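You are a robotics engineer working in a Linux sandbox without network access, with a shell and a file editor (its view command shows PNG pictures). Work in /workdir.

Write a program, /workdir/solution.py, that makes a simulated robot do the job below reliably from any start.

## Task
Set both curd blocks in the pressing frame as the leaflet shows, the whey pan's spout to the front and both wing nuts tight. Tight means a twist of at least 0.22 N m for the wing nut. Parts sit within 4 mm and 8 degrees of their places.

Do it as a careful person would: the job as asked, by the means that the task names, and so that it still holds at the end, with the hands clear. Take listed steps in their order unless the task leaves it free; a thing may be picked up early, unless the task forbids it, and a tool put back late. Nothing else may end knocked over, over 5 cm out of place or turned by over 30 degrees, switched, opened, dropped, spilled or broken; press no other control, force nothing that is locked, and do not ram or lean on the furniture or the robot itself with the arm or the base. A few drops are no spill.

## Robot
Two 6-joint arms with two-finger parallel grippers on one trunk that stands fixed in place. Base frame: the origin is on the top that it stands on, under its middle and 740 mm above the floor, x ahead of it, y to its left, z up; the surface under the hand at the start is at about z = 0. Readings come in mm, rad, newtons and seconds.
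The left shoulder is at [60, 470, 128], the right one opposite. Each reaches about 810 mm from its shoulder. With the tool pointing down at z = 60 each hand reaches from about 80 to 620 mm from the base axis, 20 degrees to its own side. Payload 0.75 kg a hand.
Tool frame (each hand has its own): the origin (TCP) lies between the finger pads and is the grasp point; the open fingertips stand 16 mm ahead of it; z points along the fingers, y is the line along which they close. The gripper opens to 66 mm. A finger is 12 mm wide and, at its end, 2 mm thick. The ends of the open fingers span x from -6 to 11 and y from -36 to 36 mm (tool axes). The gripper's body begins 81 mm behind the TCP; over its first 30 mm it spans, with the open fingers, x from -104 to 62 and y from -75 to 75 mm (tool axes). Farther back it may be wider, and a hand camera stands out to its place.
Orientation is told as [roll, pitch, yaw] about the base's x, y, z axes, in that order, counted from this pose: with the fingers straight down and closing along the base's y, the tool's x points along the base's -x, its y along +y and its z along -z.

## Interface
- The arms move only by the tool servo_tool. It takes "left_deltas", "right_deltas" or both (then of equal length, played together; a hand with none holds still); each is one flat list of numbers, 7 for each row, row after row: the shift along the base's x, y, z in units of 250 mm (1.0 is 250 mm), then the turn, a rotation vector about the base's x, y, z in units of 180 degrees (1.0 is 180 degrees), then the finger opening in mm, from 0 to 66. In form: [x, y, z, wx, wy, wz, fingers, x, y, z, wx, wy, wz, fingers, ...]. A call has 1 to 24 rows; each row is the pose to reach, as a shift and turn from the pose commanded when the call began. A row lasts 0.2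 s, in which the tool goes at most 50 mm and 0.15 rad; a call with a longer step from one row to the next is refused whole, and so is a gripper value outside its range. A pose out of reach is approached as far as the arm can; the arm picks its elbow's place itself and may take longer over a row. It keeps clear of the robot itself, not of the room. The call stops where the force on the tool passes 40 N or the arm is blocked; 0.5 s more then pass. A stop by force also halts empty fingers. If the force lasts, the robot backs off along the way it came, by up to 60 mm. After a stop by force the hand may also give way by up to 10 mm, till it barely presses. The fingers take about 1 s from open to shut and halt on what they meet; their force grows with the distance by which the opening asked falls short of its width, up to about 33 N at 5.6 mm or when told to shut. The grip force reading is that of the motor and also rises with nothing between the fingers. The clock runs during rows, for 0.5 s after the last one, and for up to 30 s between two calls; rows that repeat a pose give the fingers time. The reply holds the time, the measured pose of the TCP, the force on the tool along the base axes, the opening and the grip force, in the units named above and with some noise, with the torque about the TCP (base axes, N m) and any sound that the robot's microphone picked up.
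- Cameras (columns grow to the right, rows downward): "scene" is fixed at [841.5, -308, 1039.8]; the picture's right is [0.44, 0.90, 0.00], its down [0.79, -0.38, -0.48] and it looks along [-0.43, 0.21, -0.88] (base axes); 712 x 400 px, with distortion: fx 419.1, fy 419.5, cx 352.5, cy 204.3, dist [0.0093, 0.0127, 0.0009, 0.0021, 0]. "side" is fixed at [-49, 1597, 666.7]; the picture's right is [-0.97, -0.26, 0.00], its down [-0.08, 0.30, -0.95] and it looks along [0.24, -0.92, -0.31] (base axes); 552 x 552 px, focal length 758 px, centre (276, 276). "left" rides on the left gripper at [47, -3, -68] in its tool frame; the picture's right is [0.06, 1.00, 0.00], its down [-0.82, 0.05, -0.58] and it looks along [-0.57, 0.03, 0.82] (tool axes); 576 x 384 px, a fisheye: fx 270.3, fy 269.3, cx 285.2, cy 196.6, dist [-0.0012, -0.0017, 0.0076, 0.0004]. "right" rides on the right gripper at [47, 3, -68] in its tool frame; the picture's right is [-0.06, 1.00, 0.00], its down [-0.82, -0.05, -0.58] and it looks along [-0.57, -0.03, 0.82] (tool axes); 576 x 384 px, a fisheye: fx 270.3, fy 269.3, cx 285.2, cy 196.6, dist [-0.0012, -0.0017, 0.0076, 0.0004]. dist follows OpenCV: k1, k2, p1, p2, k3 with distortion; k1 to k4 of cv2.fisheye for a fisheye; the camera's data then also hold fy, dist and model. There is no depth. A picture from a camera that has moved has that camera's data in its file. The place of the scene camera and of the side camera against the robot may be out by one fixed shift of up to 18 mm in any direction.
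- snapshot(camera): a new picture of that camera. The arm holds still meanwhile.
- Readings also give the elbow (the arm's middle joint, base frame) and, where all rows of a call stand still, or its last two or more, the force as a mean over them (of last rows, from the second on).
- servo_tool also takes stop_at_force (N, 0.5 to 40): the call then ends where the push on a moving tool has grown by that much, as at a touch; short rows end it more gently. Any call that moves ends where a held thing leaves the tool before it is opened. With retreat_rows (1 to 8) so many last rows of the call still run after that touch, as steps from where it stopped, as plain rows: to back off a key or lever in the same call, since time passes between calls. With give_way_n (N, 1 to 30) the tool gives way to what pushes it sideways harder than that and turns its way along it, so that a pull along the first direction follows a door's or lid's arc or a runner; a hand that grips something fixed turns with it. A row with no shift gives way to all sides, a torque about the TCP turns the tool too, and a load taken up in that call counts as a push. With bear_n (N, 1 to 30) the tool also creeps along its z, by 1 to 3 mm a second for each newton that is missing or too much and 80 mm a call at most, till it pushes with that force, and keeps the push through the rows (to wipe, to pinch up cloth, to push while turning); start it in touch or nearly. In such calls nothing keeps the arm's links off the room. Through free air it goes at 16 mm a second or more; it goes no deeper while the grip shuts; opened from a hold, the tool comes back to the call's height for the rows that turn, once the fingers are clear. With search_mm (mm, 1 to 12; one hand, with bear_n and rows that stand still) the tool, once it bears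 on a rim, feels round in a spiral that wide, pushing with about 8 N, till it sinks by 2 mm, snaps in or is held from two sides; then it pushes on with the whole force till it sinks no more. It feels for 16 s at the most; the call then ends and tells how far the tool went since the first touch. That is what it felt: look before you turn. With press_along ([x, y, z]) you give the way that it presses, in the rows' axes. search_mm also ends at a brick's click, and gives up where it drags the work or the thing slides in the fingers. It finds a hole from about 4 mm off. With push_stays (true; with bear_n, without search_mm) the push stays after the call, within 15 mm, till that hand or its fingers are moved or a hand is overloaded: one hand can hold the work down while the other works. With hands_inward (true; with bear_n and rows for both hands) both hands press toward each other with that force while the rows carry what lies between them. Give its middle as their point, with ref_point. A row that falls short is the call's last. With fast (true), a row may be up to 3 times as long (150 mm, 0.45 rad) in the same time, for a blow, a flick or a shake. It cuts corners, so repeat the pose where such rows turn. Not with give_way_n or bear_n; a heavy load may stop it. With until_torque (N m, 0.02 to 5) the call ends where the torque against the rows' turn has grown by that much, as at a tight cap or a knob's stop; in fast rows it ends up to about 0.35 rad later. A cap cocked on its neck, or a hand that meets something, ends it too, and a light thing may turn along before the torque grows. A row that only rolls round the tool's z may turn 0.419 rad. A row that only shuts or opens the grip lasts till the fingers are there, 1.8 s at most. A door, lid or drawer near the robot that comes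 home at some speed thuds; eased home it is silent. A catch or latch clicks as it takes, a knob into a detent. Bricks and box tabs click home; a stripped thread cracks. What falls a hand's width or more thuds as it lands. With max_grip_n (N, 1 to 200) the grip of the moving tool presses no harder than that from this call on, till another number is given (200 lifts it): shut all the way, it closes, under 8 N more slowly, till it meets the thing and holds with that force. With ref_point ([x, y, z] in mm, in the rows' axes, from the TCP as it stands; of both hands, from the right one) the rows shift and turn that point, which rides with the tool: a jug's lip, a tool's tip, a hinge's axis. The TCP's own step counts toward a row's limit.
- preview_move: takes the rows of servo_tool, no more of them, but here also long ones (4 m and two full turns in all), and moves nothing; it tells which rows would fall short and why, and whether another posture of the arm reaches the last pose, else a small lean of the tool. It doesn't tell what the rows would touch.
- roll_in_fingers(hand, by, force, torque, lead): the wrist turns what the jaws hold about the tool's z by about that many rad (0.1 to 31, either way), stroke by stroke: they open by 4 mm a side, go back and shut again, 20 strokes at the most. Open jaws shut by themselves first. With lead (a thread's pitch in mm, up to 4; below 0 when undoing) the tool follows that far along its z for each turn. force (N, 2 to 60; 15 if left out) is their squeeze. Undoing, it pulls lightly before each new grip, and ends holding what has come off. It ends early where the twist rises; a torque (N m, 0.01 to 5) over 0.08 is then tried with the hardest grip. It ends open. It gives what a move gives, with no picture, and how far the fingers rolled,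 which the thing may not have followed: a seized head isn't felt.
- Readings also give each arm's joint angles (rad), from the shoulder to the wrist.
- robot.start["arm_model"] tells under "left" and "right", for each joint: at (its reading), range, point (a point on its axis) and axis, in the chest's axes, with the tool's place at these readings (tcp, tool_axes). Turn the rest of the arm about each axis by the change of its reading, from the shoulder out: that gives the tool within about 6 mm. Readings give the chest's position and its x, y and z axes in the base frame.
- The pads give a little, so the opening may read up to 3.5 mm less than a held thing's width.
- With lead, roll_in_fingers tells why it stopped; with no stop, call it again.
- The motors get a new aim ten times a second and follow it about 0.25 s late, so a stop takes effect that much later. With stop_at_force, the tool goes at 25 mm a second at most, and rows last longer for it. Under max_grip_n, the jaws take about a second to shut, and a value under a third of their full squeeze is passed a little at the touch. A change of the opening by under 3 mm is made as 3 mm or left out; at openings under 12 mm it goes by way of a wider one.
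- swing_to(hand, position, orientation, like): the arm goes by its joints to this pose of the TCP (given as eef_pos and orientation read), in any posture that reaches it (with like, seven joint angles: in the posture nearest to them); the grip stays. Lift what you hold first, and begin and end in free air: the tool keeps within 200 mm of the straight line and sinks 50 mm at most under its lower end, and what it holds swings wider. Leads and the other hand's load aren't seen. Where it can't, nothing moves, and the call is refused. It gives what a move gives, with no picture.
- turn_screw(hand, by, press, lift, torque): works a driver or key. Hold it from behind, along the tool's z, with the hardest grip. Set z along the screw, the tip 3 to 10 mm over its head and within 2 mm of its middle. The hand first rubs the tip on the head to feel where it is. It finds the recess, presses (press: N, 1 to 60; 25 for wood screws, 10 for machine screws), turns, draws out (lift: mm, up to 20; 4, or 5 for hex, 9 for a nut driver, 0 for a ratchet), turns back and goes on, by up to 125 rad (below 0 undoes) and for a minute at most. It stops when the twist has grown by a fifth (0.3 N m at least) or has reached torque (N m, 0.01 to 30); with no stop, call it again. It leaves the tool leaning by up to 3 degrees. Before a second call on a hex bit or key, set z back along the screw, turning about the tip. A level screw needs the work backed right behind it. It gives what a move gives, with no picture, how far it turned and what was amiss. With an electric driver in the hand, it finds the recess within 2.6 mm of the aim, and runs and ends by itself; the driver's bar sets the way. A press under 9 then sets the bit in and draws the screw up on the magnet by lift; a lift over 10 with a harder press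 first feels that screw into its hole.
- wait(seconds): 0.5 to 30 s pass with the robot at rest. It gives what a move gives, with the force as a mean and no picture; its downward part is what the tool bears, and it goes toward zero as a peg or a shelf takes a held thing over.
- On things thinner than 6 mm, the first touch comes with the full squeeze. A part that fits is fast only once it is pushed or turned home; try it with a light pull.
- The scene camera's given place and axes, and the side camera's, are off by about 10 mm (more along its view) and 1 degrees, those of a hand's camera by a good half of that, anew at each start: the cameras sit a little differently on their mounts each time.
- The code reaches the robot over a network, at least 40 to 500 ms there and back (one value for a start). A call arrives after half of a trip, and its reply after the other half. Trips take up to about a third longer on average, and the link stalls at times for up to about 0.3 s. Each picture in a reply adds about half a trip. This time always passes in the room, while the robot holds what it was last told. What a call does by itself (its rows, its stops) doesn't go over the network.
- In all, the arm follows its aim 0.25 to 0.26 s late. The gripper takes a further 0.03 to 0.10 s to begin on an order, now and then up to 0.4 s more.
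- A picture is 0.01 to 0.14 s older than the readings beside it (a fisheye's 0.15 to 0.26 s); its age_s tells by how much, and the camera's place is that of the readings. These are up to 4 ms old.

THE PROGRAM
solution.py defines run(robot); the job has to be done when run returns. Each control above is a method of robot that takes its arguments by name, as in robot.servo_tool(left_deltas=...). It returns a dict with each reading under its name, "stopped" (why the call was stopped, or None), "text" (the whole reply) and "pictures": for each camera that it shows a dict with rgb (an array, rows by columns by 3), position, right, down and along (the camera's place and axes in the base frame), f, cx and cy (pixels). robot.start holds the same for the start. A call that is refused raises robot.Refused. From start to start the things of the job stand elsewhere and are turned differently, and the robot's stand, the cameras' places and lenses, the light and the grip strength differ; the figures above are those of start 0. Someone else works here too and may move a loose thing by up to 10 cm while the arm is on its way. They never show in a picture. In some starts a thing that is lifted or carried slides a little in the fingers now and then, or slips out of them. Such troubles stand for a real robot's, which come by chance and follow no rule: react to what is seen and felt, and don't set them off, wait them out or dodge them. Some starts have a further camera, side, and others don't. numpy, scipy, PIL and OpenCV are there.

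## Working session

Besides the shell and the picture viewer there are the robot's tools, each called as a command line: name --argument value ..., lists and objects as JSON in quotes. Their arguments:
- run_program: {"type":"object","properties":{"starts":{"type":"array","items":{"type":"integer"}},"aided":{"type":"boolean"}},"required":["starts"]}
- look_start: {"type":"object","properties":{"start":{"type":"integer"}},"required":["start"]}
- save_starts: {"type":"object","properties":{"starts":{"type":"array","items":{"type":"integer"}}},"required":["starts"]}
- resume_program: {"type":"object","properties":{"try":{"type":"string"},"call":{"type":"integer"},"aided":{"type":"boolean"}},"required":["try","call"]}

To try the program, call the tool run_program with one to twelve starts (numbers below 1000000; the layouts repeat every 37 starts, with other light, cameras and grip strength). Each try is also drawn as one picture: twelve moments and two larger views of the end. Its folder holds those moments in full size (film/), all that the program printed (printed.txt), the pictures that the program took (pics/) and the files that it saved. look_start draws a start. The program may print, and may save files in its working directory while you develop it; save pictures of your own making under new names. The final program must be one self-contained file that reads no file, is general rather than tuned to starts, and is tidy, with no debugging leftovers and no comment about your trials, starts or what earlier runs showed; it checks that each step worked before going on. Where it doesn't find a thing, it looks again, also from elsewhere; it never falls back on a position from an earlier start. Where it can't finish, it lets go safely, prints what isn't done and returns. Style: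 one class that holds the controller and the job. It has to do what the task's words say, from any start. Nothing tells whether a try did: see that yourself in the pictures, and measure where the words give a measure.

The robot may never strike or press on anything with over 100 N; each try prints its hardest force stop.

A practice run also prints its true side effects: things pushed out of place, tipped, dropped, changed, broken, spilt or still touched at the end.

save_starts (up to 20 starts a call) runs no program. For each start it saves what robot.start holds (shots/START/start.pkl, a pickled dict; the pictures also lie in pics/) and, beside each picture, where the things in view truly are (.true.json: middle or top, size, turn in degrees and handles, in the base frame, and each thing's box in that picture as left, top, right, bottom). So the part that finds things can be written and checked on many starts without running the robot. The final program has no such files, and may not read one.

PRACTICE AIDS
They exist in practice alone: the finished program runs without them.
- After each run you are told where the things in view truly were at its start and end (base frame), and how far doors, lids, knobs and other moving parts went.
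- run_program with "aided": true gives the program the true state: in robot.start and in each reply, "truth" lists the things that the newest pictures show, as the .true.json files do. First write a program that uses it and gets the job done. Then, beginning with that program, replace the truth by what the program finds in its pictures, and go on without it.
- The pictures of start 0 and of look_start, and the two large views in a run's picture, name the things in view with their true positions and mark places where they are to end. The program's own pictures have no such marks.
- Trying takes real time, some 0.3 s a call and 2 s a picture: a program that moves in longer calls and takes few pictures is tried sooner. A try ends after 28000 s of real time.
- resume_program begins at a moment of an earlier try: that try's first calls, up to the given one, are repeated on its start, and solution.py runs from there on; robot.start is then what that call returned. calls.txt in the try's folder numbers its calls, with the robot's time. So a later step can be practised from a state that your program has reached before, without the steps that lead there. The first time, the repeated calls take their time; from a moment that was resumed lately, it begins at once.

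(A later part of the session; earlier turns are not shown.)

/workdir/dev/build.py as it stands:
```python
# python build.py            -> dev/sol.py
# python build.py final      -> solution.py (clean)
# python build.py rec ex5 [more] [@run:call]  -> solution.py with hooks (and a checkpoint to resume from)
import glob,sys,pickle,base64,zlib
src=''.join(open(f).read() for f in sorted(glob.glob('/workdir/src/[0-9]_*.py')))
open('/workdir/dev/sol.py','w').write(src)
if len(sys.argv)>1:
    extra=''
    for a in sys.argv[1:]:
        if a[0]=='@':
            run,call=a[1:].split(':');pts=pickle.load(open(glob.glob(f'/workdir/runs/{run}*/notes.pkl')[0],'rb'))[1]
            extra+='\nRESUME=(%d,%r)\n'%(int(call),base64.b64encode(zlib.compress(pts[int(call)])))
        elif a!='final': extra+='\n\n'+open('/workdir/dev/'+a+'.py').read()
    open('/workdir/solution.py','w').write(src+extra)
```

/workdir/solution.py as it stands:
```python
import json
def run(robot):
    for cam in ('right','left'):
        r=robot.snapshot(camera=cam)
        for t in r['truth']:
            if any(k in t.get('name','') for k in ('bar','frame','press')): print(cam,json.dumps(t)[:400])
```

```bash
cd /workdir/src; cat 6_skills.py 7_nuts.py 8_job.py 9_run.py
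```

```text
    # ------------------------------------------------------------ taking and putting

    def go(self, arm, tool, **options):
        """Moves to a pose by a free way; False if there is none."""
        legs = self.route(arm, nearest_posture(arm.side, tool))
        return bool(legs) and not self.travel(arm, *zip(legs, PACES), **options)

    def park(self, arm):
        rest = self.outlook(arm, 0, 200, 0, tilt=0)
        if np.linalg.norm(difference(rest, self.pose_of(arm))[:3]) > 40:
            self.go(arm, rest)

    def approach(self, arm, goal, check):
        """Moves to the pose that goal() gives, with a halt for check() before the way down."""
        planned = nearest_posture(arm.side, goal())
        legs = self.route(arm, planned)
        if not legs or self.travel(arm, *zip(legs[:2], PACES), hold=2) or not check():
            return False
        down = np.reshape(legs[2], (-1, 6)) + nearest_posture(arm.side, goal()) - planned
        return not self.travel(arm, (down, PACES[2]), hold=2)

    def lift(self, arm, height):
        posture = nearest_posture(arm.side, shift(z=height) @ self.pose_of(arm))
        self.glide(arm, chain(arm.side, posture)[6], 8, hold=2)

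    def settle(self, arm, goal, sideways, upright, tries, eye=None, **options):
        """Brings the tool to the pose that goal() gives, with a look from eye's camera before
        each correction. Tells whether it has come within these bounds."""
        for attempt in range(tries + 1):
            if eye:
                self.look(eye, arm.load)
            error = difference(goal(), self.pose_of(arm))
            spin, reach = error[3:], np.zeros((1, 3))
            if arm.load:
                base = SKINS[arm.load.kind] * (1, 1, 0)
                reach = carry(self.pose_of(arm.load), base) - self.pose_of(arm)[:3, 3]
            miss = error[:3] + np.cross(spin, reach)
            if (np.hypot(miss[:, 0], miss[:, 1]).max() < sideways
                    and np.abs(miss[:, 2]).max() < upright and np.linalg.norm(spin) < 0.03):
                return True
            if attempt == tries or self.glide(arm, goal(), 6, hold=2, **options):
                return False

    def take(self, plan):
        """Picks the thing up; False if it is not as planned, or the grip misses it or lets it
        slide, in which case it is put back."""
        arm, thing, grip = plan.arm, plan.thing, plan.grip
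        self.park(self.other(arm))
        thing.base = thing.base @ turn(Z_AXIS, plan.start)
        expected = self.pose_of(thing)

        def goal(height=APPROACH):
            return shift(z=height) @ self.pose_of(thing) @ grip.tool

        def as_planned(near=False):
            self.drift(thing, 2, 0.04)
            shot = self.look(arm)
            outline = shot.seen.get(id(thing))
            if self.support(shot, thing) < 0.55 and (near or outline and outline.share > 0.5):
                thing.trust = 0
            self.discover(shot)
            moved = difference(self.pose_of(thing), expected)
            room = self.room(arm.side, solve_joints(arm.side, goal(0)), grip.opening,
                             self.surroundings(thing), 1)
            arm.fingers = grip.opening
            return (thing.trust > 0 and room > -1 and np.linalg.norm(moved[:3]) < 14
                    and np.linalg.norm(moved[3:]) < 0.25)

        if not (self.approach(arm, goal, as_planned) and as_planned(near=True)):
            return False
        self.settle(arm, goal, 2, 6, 2)
        if not self.glide(arm, goal(1), 8, hold=2):
            self.settle(arm, lambda: goal(0), 1.2, 1.5, 3)
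            self.set_fingers(arm, 0, max_grip_n=HANDLING[thing.kind].force)
        if not max(grip.width - 5 - grip.give, 0.5 * grip.width) < arm.opening < grip.width + 3:
            self.set_fingers(arm, grip.opening)
            self.lift(arm, APPROACH)
            return False
        self.hand_over(thing, arm)
        arm.load, arm.grip, arm.least_width, thing.fallen = thing, grip, 0.5 * arm.opening, False
        self.burden(arm, HANDLING[thing.kind].sag)
        self.loosen(thing, self.sway(thing))
        self.lift(arm, APPROACH)
        self.look(arm, thing)
        pads = carry(inverse(self.local_pose(thing)), PAD_MIDDLE) - carry(grip.tool, PAD_MIDDLE)
        if np.linalg.norm(pads) > 7:
            self.lift(arm, min(expected[2, 3] - self.pose_of(thing)[2, 3], 0))
            self.release(arm, Record(on=None, place=expected, play=8))
        return bool(arm.load)

    @staticmethod
    def burden(arm, sag):
        """Allows for a load that makes the shoulder sag by so much more, or less."""
        arm.leads[1:3] += sag * np.array([(-1, 0.4), (-0.4, 0.1)])
        arm.lead_doubt[1:3] += np.eye(2) * (0.25 * sag) ** 2

    def unload(self, arm, opening):
        thing, arm.load = arm.load, None
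        thing.shape = SHAPES[thing.kind]
        self.burden(arm, -HANDLING[thing.kind].sag)
        self.set_fingers(arm, opening)

    def off_seat(self, thing, seat):
        """How far the thing is from its seat: sideways, and upward at its highest end."""
        frame = inverse(self.seat_pose(seat)) @ self.pose_of(thing)
        base = carry(frame, SKINS[thing.kind] * (1, 1, 0))
        return np.hypot(frame[0, 3], frame[1, 3]), base[:, 2].max()

    def target(self, seat, share):
        """The seat, shifted by up to a share of its play toward its true place in the frame."""
        frame, target = self.pose_of(self.frame), self.seat_pose(seat)
        if seat.on is None or seat.on is self.frame:
            return target
        x, y, _ = carry(inverse(frame), target[:3, 3])
        way = frame[:3, :2] @ (-x, -wrapped(y, RING_Y))
        return shift(*unit(way) * min(np.linalg.norm(way), share * seat.play)) @ target

    def viewpoints(self, arm, bar):
        """Poses of the tool from which its camera sees both ends of the held bar, best first."""
        bodies, number = self.bodies(arm), [id(thing) for thing in self.known()].index(id(bar))
        frame, views = self.pose_of(bar), []
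        marks = carry(frame, np.array([(0, y, 18) for y in (-124, -100, -70, 70, 100, 124)]))
        bounds = carry(frame, np.array(list(itertools.product((-18, 18), (-144, 144), (-20, 18)))))
        for angle, distance, height, tilt in itertools.product(
                np.radians(np.arange(0, 360, 12)), (170, 200, 230, 260), (40, 80), (-0.1, 0.15)):
            tool = (shift(*frame[:3, 3]) @ turn(Z_AXIS, angle) @ shift(-distance, 0, height)
                    @ turn(Y_AXIS, -tilt) @ DOWNWARD)
            cost = self.strain(arm, tool) + 2.5 * np.sin(angle) ** 4 + distance / 100
            camera = tool @ arm.mount
            eye = camera[:3, 3]
            if cost < np.inf and np.all(np.abs(unit(bounds - eye) @ camera[:3, :2]) < (0.72, 0.58)):
                fingers = [(FINGERS[side], tool @ shift(y=side * FULL_OPENING / 2))
                           for side in SIDES]
                hidden = (np.sum(cast(eye, unit(marks - eye), bodies)[1] != number)
                          + np.sum(cast(eye, unit(bounds - eye), fingers)[1] >= 0))
                views.append((cost + 0.5 * hidden, tool))
        return [tool for _, tool in sorted(views, key=lambda view: view[0])]

    def post_witness(self, holder):
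        """Sets the other hand to watch the bar, which hides the studs from the camera of the
        hand that holds it. Gives the arm that is to look."""
        arm = self.other(holder)
        arm.fingers, around = FULL_OPENING, obstacles(self.bodies(arm))
        for tool in self.viewpoints(arm, holder.load):
            room = self.room(arm.side, solve_joints(arm.side, tool), FULL_OPENING, around, 30)
            if room >= 30 and self.go(arm, tool, hold=2):
                return arm
        return holder

    def put(self, plan):
        """Carries the held thing to its seat and lowers it into it; False if it does not go in."""
        arm, thing, seat = plan.arm, plan.thing, plan.seat

        def goal(height=seat.entry + 15, share=0.25):
            return (shift(*seat.play * aside, height) @ self.target(seat, share)
                    @ turn(Z_AXIS, plan.end) @ inverse(self.local_pose(thing)))

        def in_reach():
            return within_range(solve_joints(arm.side, goal(seat.entry)) - self.joint_errors(arm))

        def still_fits():
            self.loosen(thing, 0.5 * self.sway(thing))
            self.look(arm, thing)
            return in_reach()

        aside = OFFERS[0]
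        if not self.approach(arm, goal, still_fits):
            return False
        eye = self.post_witness(arm) if thing.kind == 'bar' and seat.on else arm
        self.look(eye, thing)
        inside = max(seat.entry - 6, seat.drop)
        for aside in OFFERS:
            if not in_reach():
                break
            self.glide(arm, goal(seat.entry + 4.5), 6, hold=2)
            self.settle(arm, lambda: goal(seat.entry + 4), 0.45 * seat.play + 0.1, 2.5, 6, eye)
            for _ in range(2):
                self.glide(arm, goal(inside), 4, hold=2, touching=True)
                self.look(eye, thing)
                if self.off_seat(thing, seat)[1] < max(seat.entry - 2.5, seat.drop + 2.8):
                    if seat.drop < inside:
                        self.settle(arm, lambda: goal(seat.drop, 0.6), 1.2, 1.5, 3, touching=True)
                    return True
        return False

    def lose(self, thing):
        """Notes that the thing is no longer where it was believed to be, and may have toppled."""
        x, y, _ = carry(self.pose_of(thing), thing.shape.middle)
        self.admit(thing, shift(x, y), None, (1, 1, 0.1, 0, 0, 0))
        thing.trust, thing.fallen = 0, thing.kind in TOPPLING

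    def rests_in(self, arm, thing, seat, left):
        """Looks whether the thing has dropped into the seat from the pose where it was left."""
        parent = seat.on and self.frame
        view = inverse(self.pose_of(parent))
        left, place = view @ left, view @ self.seat_pose(seat)
        yaw = wrapped(heading(left), thing.shape.period) if thing.shape.period else 0
        hidden = thing.kind == 'curd' and seat.on

        def suppose(frame):
            self.admit(thing, frame, parent, (0, 0, 0.4, 0.003, 0.003, 0))
            self.drift(thing, 1.5, 0.02)

        suppose(place if hidden else shift(*left[:2, 3], place[2, 3]) @ turn(Z_AXIS, yaw))
        thing.trust = 2
        if hidden and self.shows_curd(self.take_picture(arm), self.seat_pose(seat)):
            return True
        if hidden:
            suppose(left)
        shot = self.look(arm, thing, left)
        sideways, upward = self.off_seat(thing, seat)
        if (self.support(shot, thing, 0.45) > (0.25 if seat.on else 0.7)
                and sideways < seat.play + 2.5 and upward < 4 and not hidden):
            return True
        thing.trust = 2 * bool(seat.on and self.support(shot, thing) > 0.6)
        return False

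    def release(self, arm, seat):
        """Lets go over the seat, draws back and looks; True if the thing rests in the seat."""
        thing = arm.load
        self.unload(arm, arm.grip.opening)
        left = self.pose_of(thing)
        for height in (APPROACH + 10, 35):
            self.lift(arm, height)
            if self.rests_in(arm, thing, seat, left):
                return True
        if not thing.trust:
            self.lose(thing)
            self.discover(self.look(arm))
        return False

    def put_aside(self, arm):
        """Puts the held thing down on a free place on the table, letting it go a little above
        that if the fingertips are in the way."""
        self.park(self.other(arm))
        thing = arm.load
        grip = Record(tool=inverse(self.local_pose(thing)), opening=arm.grip.opening)
        around = self.surroundings(thing)
        rest = -max(lean(grip.tool @ DOWNWARD) - 1, 0) * (thing.kind in TOPPLING)
        for drop, seat in itertools.product(
                (0, 3, 8), itertools.islice(self.free_seats(thing, rest), 20)):
            seat.entry = seat.drop = drop
            end = self.stance(arm, thing, seat.place, grip, (drop, drop + 15), around, 5)[1]
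            if end is not None and self.put(Record(thing=thing, arm=arm, seat=seat, end=end)):
                self.release(arm, seat)
                return
        raise Stuck(f'there is no place to put the {thing.kind} down')

    # ------------------------------------------------------------ the wing nuts

    def catch_thread(self, plan):
        """Turns the held nut onto its stud; True if it then withstands a light pull."""
        arm, nut, seat = plan.arm, plan.thing, plan.seat

        def screw(angle, drop, **options):
            stud, grip = self.seat_pose(seat), inverse(self.local_pose(nut))
            top = stud @ shift(z=drop) @ turn(Z_AXIS, heading(inverse(stud) @ self.pose_of(nut)))
            path = [nearest_posture(arm.side, top @ turn(Z_AXIS, -part * angle) @ grip)
                    for part in np.linspace(0, 1, 25)]
            return self.travel(arm, (path, 8), hold=2, touching=True, **options)

        start = arm.joints[5]
        if screw(STROKE_END - start, seat.drop - 0.5, until_torque=0.15):
            screw(start - arm.joints[5] - 0.3, 0)
            return False
        self.glide(arm, shift(z=4.5) @ self.pose_of(arm), 3, hold=2, touching=True)
        self.loosen(nut, np.c_[self.sway(nut), (0, 0, 0, 0, 0, 0.15)])
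        self.look(arm, nut)
        caught = self.off_seat(nut, seat)[1] < 1.5
        if caught:
            self.relax(arm)
        return caught

    def stroke(self, arm, step):
        """Turns the fork on by step a row; True if the nut is tight before the stroke's end."""
        tight = False
        if self.roll(arm, STROKE_END, FORK_OPENING, step, until_torque=0.12):
            for _ in range(14):
                self.roll(arm, solve_joints(arm.side, arm.aim)[5] + 0.03, FORK_OPENING)
                tight = -arm.torque @ arm.reading[:3, 2] > TIGHT_TWIST
                if tight:
                    break
            self.roll(arm, arm.joints[5] - 0.15, FORK_OPENING)
        self.set_fingers(arm, FULL_OPENING)
        return tight

    def tighten(self, arm, nut):
        """Runs the nut down its stud, half a turn a stroke, until it is tight on the bar."""
        stud = shift(0, np.sign(nut.base[1, 3]) * STUD_Y)

        def follow_nut(turned):
            rest = self.local_pose(nut)
            place = stud @ shift(z=rest[2, 3] - PITCH * turned / (2 * np.pi))
            for doubt in (0.15, 0.6):
                self.admit(nut, place @ turn(Z_AXIS, heading(rest) - turned), self.frame,
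                           (0.3, 0.3, 0.4, 0.003, 0.003, doubt))
                if self.support(self.look(arm), nut) > 0.65:
                    break
            return self.local_pose(nut)[2, 3] - BAR_TOP

        def goal(height=APPROACH):
            joints = nearest_posture(arm.side, shift(z=height) @ self.pose_of(nut) @ FORK)
            joints[5] = wrapped(joints[5] + STROKE_END - ACROSS, np.pi) - STROKE_END + ACROSS
            return chain(arm.side, joints)[6]

        arm.fingers = FULL_OPENING
        gap = follow_nut(0)
        if not self.go(arm, goal()):
            raise Stuck('the nut cannot be reached')
        for _ in range(24):
            start = solve_joints(arm.side, goal(0))[5] - self.joint_errors(arm)[5]
            self.roll(arm, start, FULL_OPENING)
            self.settle(arm, lambda: goal(0), 1.5, 1.5, 3)
            self.relax(arm)
            tight = self.stroke(arm, 0.39 if gap > 2.5 else 0.08)
            gap = follow_nut(max(arm.joints[5] - start - FORK_PLAY, 0))
            if tight and gap < 2:
                self.lift(arm, APPROACH)
                self.tightened.append(nut)
                return
        raise Stuck('a wing nut does not get tight')

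    # ------------------------------------------------------------ the job

    def look_around(self, arm, outlook):
        self.park(self.other(arm))
        arm.fingers = FULL_OPENING
        if self.go(arm, self.outlook(arm, *outlook), hold=2):
            if not arm.calibrated:
                arm.calibrated = self.calibrate_fingers(self.take_picture(arm))
            self.discover(self.look(arm))

    def search(self, things):
        """Looks for those of the things that are missing: near where they were, then all round."""
        views = [(arm, outlook) for outlooks in (MORE_OUTLOOKS, OUTLOOKS) for arm in self.arms
                 for outlook in outlooks]
        for thing in things:
            if thing.trust == 0:
                views.sort(key=lambda view: np.linalg.norm(
                    carry(self.outlook(view[0], *view[1]), np.array([-90, 0, 270]))
                    - self.pose_of(thing)[:3, 3]))
        for arm, outlook in views:
            if any(thing.trust < 1 for thing in things):
                self.look_around(arm, outlook)
        missing = [thing.kind for thing in things if thing.trust < 1 and thing is not self.leaflet]
        if missing:
            raise Stuck('not found: ' + ', '.join(missing))

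    def survey(self):
        """Calibrates the hands and finds all things, first with one hand, then with the other."""
        left, right = self.arms
        for arm in self.arms:
            posture = solve_joints(arm.side, self.outlook(arm, *OUTLOOKS[0]))
            self.travel(arm, ([posture], PACES[1]), hold=2)
            arm.calibrated = self.calibrate_fingers(self.take_picture(arm))
        self.doubt[right.offset.start, right.offset.start] = 0
        for outlook in OUTLOOKS:
            self.look_around(right, outlook)
        self.loosen_waist(right)
        for outlook in OUTLOOKS[::-1]:
            self.look_around(left, outlook)
        self.search(self.things)
        frame = self.frame
        frame.base = frame.base @ turn(Z_AXIS, np.pi * round(heading(frame.base) / np.pi))

    def move(self, plan):
        """Takes the thing to the plan's seat; True if it rests there."""
        arm, thing, seat = plan.arm, plan.thing, plan.seat
        threaded = thing.kind == 'nut' and seat.on
        try:
            if not self.take(plan):
                return (bool(thing.parent and seat.on)
                        and self.rests_in(arm, thing, seat, self.pose_of(thing)))
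            for _ in range(3 if threaded else 1):
                if threaded:
                    tool = self.seat_pose(seat) @ inverse(self.local_pose(thing))
                    plan.end = solve_joints(arm.side, tool)[5] + STROKE_END
                if self.put(plan) and (not threaded or self.catch_thread(plan)):
                    return self.release(arm, seat)
            self.put_aside(arm)
        except Slipped:
            if self.off_seat(thing, seat)[0] < seat.play + 3:
                return self.release(arm, seat)
            self.lose(thing)
            self.unload(arm, FULL_OPENING)
            self.lift(arm, APPROACH)
            self.discover(self.look(arm))
        return False

    def install(self, kind, on, place):
        """Gets a part of this kind into its seat, a place in the axes of the thing it rests on."""
        handling = HANDLING[kind]
        seat = Record(on=on, place=place, entry=handling.entry, drop=handling.drop,
                      play=handling.play, tilt=0 if kind == 'nut' else 1)
        loose = [thing for thing in self.things
                 if thing.kind == kind and not any(thing is done for done in self.installed)]
        for _ in range(14):
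            self.search(loose)
            plan = self.plan([thing for thing in loose if thing.parent] or loose, seat)
            if plan is None:
                raise Stuck(f'the {kind} cannot be reached')
            thing = plan.thing
            thing.arm = plan.arm
            if not self.move(plan):
                thing.failures.append(plan)
                thing.fallen = thing.fallen or kind in TOPPLING and len(thing.failures) > 1
            elif plan.seat is seat:
                self.installed.append(thing)
                return thing
            else:
                thing.failures = []
        raise Stuck(f'the {kind} does not go into its seat')

    def assemble(self):
        """The leaflet's steps, in its order."""
        pan = self.install('pan', self.frame, shift(z=20))
        guide = self.install('guide', pan, shift(z=4))
        moulds = [self.install('mould', guide, shift(y=y)) for y in (RING_Y, -RING_Y)]
        for mould in moulds:
            self.install('curd', mould, shift(z=4))
        followers = [self.install('follower', mould, shift(z=50)) for mould in moulds]
        springs = [self.install('spring', follower, shift(z=12)) for follower in followers]
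        for spring in springs:
            self.install('pad', spring, shift(z=32))
        self.install('bar', self.frame, shift(z=SHOULDER_Z))
        for side in SIDES:
            nut = self.install('nut', self.frame, shift(0, side * STUD_Y, STUD_TOP - 3))
            self.tighten(nut.arm, nut)

    def stand_back(self, arm):
        """Puts down what the hand still holds, at worst on what is under it, and parks the arm."""
        if arm.load:
            with contextlib.suppress(Stuck, Slipped):
                self.put_aside(arm)
        if arm.load:
            with contextlib.suppress(Slipped):
                drop = shift(z=-self.pose_of(arm.load)[2, 3])
                self.glide(arm, drop @ self.pose_of(arm), 4, stop_at_force=15)
            self.unload(arm, FULL_OPENING)
        self.park(arm)

    def run(self):
        try:
            self.survey()
            self.assemble()
        except (Stuck, self.robot.Refused) as trouble:
            left = [thing.kind for thing in self.things[2:]
                    if not any(thing is done for done in self.installed)]
            print(f'Not done, as {trouble}. Not in place: {", ".join(left) or "nothing"}. '
                  f'Wing nuts not tight: {2 - len(self.tightened)}.')
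        for arm in self.arms:
            with contextlib.suppress(self.robot.Refused):
                self.stand_back(arm)


def run(robot):
    CurdPress(robot).run()
```

```bash
cd /workdir/dev; python build.py rec ex5; cat rec.py ex5.py
```

```text
import pickle, traceback
class Recorder:
    def __init__(s,robot): s.r=robot;s.start=robot.start;s.Refused=robot.Refused;s.log=[('start',{},robot.start)]
    def __getattr__(s,name):
        def call(**kw):
            rep=getattr(s.r,name)(**kw);s.log.append((name,kw,rep));return rep
        return call
    def save(s):
        for n,kw,rep in s.log:
            for c,p in list(rep.get('pictures',{}).items()):
                if 'rgb' in p: rep['pictures'][c]={**p,'rgb':cv2.imencode('.png',p['rgb'])[1]}
        pickle.dump(s.log,open('log.pkl','wb'))
import time as _time
np.set_printoptions(precision=1,suppress=True,linewidth=200)
LINES=[]
def say(*a): LINES.append(' '.join(str(x) for x in a))
NOTES=[]
def both(*a): say(*a)
def note(t): NOTES.append(t)
class Dev(CurdPress):
    k=0;first=0;cur=None
    def n(s): return s.first+len(s.robot.log)-1
    def survey(s):
        if not s.first: super().survey();both(s.n(),'frame',s.pose_of(s.frame)[:2,3],'%.0f'%np.degrees(heading(s.pose_of(s.frame))))
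    def look(s,arm,watched=None,elsewhere=None):
        shot=super().look(arm,watched,elsewhere);s.mark(shot,watched);return shot
    def mark(s,shot,watched):
        s.robot.notes[s.n()]=dict(state=s.state.copy(),poses=[(t.kind,s.pose_of(t)) for t in s.known()],cam=s.pose_of(shot.arm.camera),tool=s.pose_of(shot.arm),
            out=[(o.item.kind,o.support,s.linearise(shot,o)[0].astype(np.float32),o.found.astype(np.float32),o.normals.astype(np.float32),o.score.astype(np.float32)) for o in shot.seen.values()])
        txt='';w=watched or (s.cur and s.cur.thing)
        if w:
            txt='%s sup %.2f'%(w.kind,s.support(shot,w))
            if s.cur and s.cur.thing is w:
                T=inverse(s.seat_pose(s.cur.seat))@s.pose_of(w);txt+=' rel %s lean %.1f yaw %.1f'%(T[:3,3],np.degrees(lean(T)),np.degrees(wrapped(heading(T),np.pi)))
                if s.cur.arm.load: d=difference(s.local_pose(w),inverse(s.cur.arm.grip.tool));txt+=' inhand %s %s'%(-d[:3],-np.degrees(d[3:]))
        tr=[t for t in s.robot.log[-1][2].get('truth',()) if w and w.kind=='bar' and t['name']=='pressing bar']
        if tr:
            c0=s.pose_of(s.frame)[:2,3];c0=np.array([220,-90])+50*np.round((c0-(220,-90))/50);txt='ERR %s '%((inverse(s.pose_of(s.frame))@s.pose_of(w))[:3,3]+(0,0,9)-(np.array(tr[0]['centre'])-(*c0,0)))+txt
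        say('  ',s.n(),'look',shot.arm.side[0],txt,'|',' '.join('%s%.0f'%(o.item.kind[:2],o.support*100) for o in shot.seen.values()))
    def try_patch(s,shot,thing,spots):
        old=None if thing.base is None else s.pose_of(thing)[:3,3];r=super().try_patch(shot,thing,spots)
        if r and old is not None: (both if s.cur else say)(s.n(),'refound',thing.kind,old,'->',s.pose_of(thing)[:3,3],'lean %.0f'%np.degrees(lean(s.pose_of(thing))))
        return r
    def glide(s,arm,goal,pace=12,**k):
        r=super().glide(arm,goal,pace,**k);d=difference(s.pose_of(arm),goal)
        say('  ',s.n(),'glide err',d[:3],np.degrees(d[3:]),'F',arm.force,'w',arm.opening,r or '');return r
    def roll(s,arm,angle,opening,*a,**k):
        r=super().roll(arm,angle,opening,*a,**k)
        say('  ',s.n(),'roll q6 %.3f'%arm.joints[5],a,'tool',(inverse(s.pose_of(s.frame))@s.pose_of(arm))[:3,3],'F',arm.force,'T %.2f %.2f %.2f'%tuple(arm.torque),'w',arm.opening,r);return r
    def take_readings(s,rep):
        super().take_readings(rep)
        ex=[l for l in rep.get('text','').split('\n') if not l.startswith(('left_','right_','chest','clock','left joints allow','right joints allow','stops so far'))]
        if ex: (say if 'torque grew' in str(ex) else both)(s.n(),'TEXT',' / '.join(ex)[:330])
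    def set_fingers(s,arm,opening,**k):
        r=super().set_fingers(arm,opening,**k);say('  ',s.n(),'fingers',opening,'->',arm.opening,'F',arm.force);return r
    def take(s,plan):
        s.cur=plan;say(s.n(),'TAKE',plan.thing.kind,plan.arm.side,'tilt %.0f cost %.1f'%(np.degrees(plan.grip.tilt),plan.cost),'relay' if plan.seat.on is None else '','lean %.0f to %.0f'%(np.degrees(lean(s.pose_of(plan.thing))),np.degrees(lean(plan.seat.place))),s.pose_of(plan.thing)[:3,3])
        r=super().take(plan)
        if not r: both(s.n(),'take failed',plan.thing.kind)
        return r
    def put(s,plan):
        s.cur=plan;say(s.n(),'PUT',(plan.arm.leads[1:3]*1e3).ravel());r=super().put(plan)
        if not r: both(s.n(),'put failed',plan.thing.kind)
        return r
    def release(s,arm,seat):
        k=arm.load.kind;r=super().release(arm,seat)
        if not r: both(s.n(),'not seated',k)
        return r
    def catch_thread(s,plan):
        r=super().catch_thread(plan)
        if not r: both(s.n(),'not caught')
        return r
    def stroke(s,arm,step):
        r=super().stroke(arm,step)
        if r: both(s.n(),'tight',arm.side,'gap %.1f'%(s.local_pose(s.cur.thing)[2,3]-BAR_TOP) if s.cur else '')
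        return r
    def shows_curd(s,shot,seat):
        r=super().shows_curd(shot,seat);shot.seen={};say('  ',s.n(),'shows curd',r);return r
    def lose(s,thing): both(s.n(),'LOST',thing.kind,s.pose_of(thing)[:3,3]);super().lose(thing)
    def install(s,kind,*a,**k):
        s.k+=1
        if s.k<=len(s.installed): return s.installed[s.k-1]
        s.checkpoint(kind);return super().install(kind,*a,**k)
    def tighten(s,arm,nut):
        if getattr(nut,'tight',0): return
        s.checkpoint('tighten');r=super().tighten(arm,nut);nut.tight=1;return r
    def checkpoint(s,tag):
        d={k:v for k,v in s.__dict__.items() if k not in('robot','cur','k','first')};s.robot.points[s.n()]=pickle.dumps(d);say(s.n(),'CHECKPOINT',tag)
RESUME=None
def make(r):
    if RESUME is None: return Dev(r)
    import base64,zlib
    c=Dev.__new__(Dev);c.__dict__.update(pickle.loads(zlib.decompress(base64.b64decode(RESUME[1]))));c.robot=r;c.first=RESUME[0]
    for t in c.things: t.shape=SHAPES[t.kind]
    if 'upgrade' in globals(): upgrade(c)
    return c
def run(robot):
    r=Recorder(robot);r.notes={};r.points={};c=make(r);t0=_time.process_time()
    try: c.run()
    except Exception: print(traceback.format_exc()[-400:]);say(traceback.format_exc())
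    c.checkpoint('end');print('calls',c.n(),'cpu %.0f'%(_time.process_time()-t0),len(c.installed),len(c.tightened))
    open('trace.txt','w').write('\n'.join(LINES));pickle.dump((r.notes,r.points),open('notes.pkl','wb'));r.save()
```

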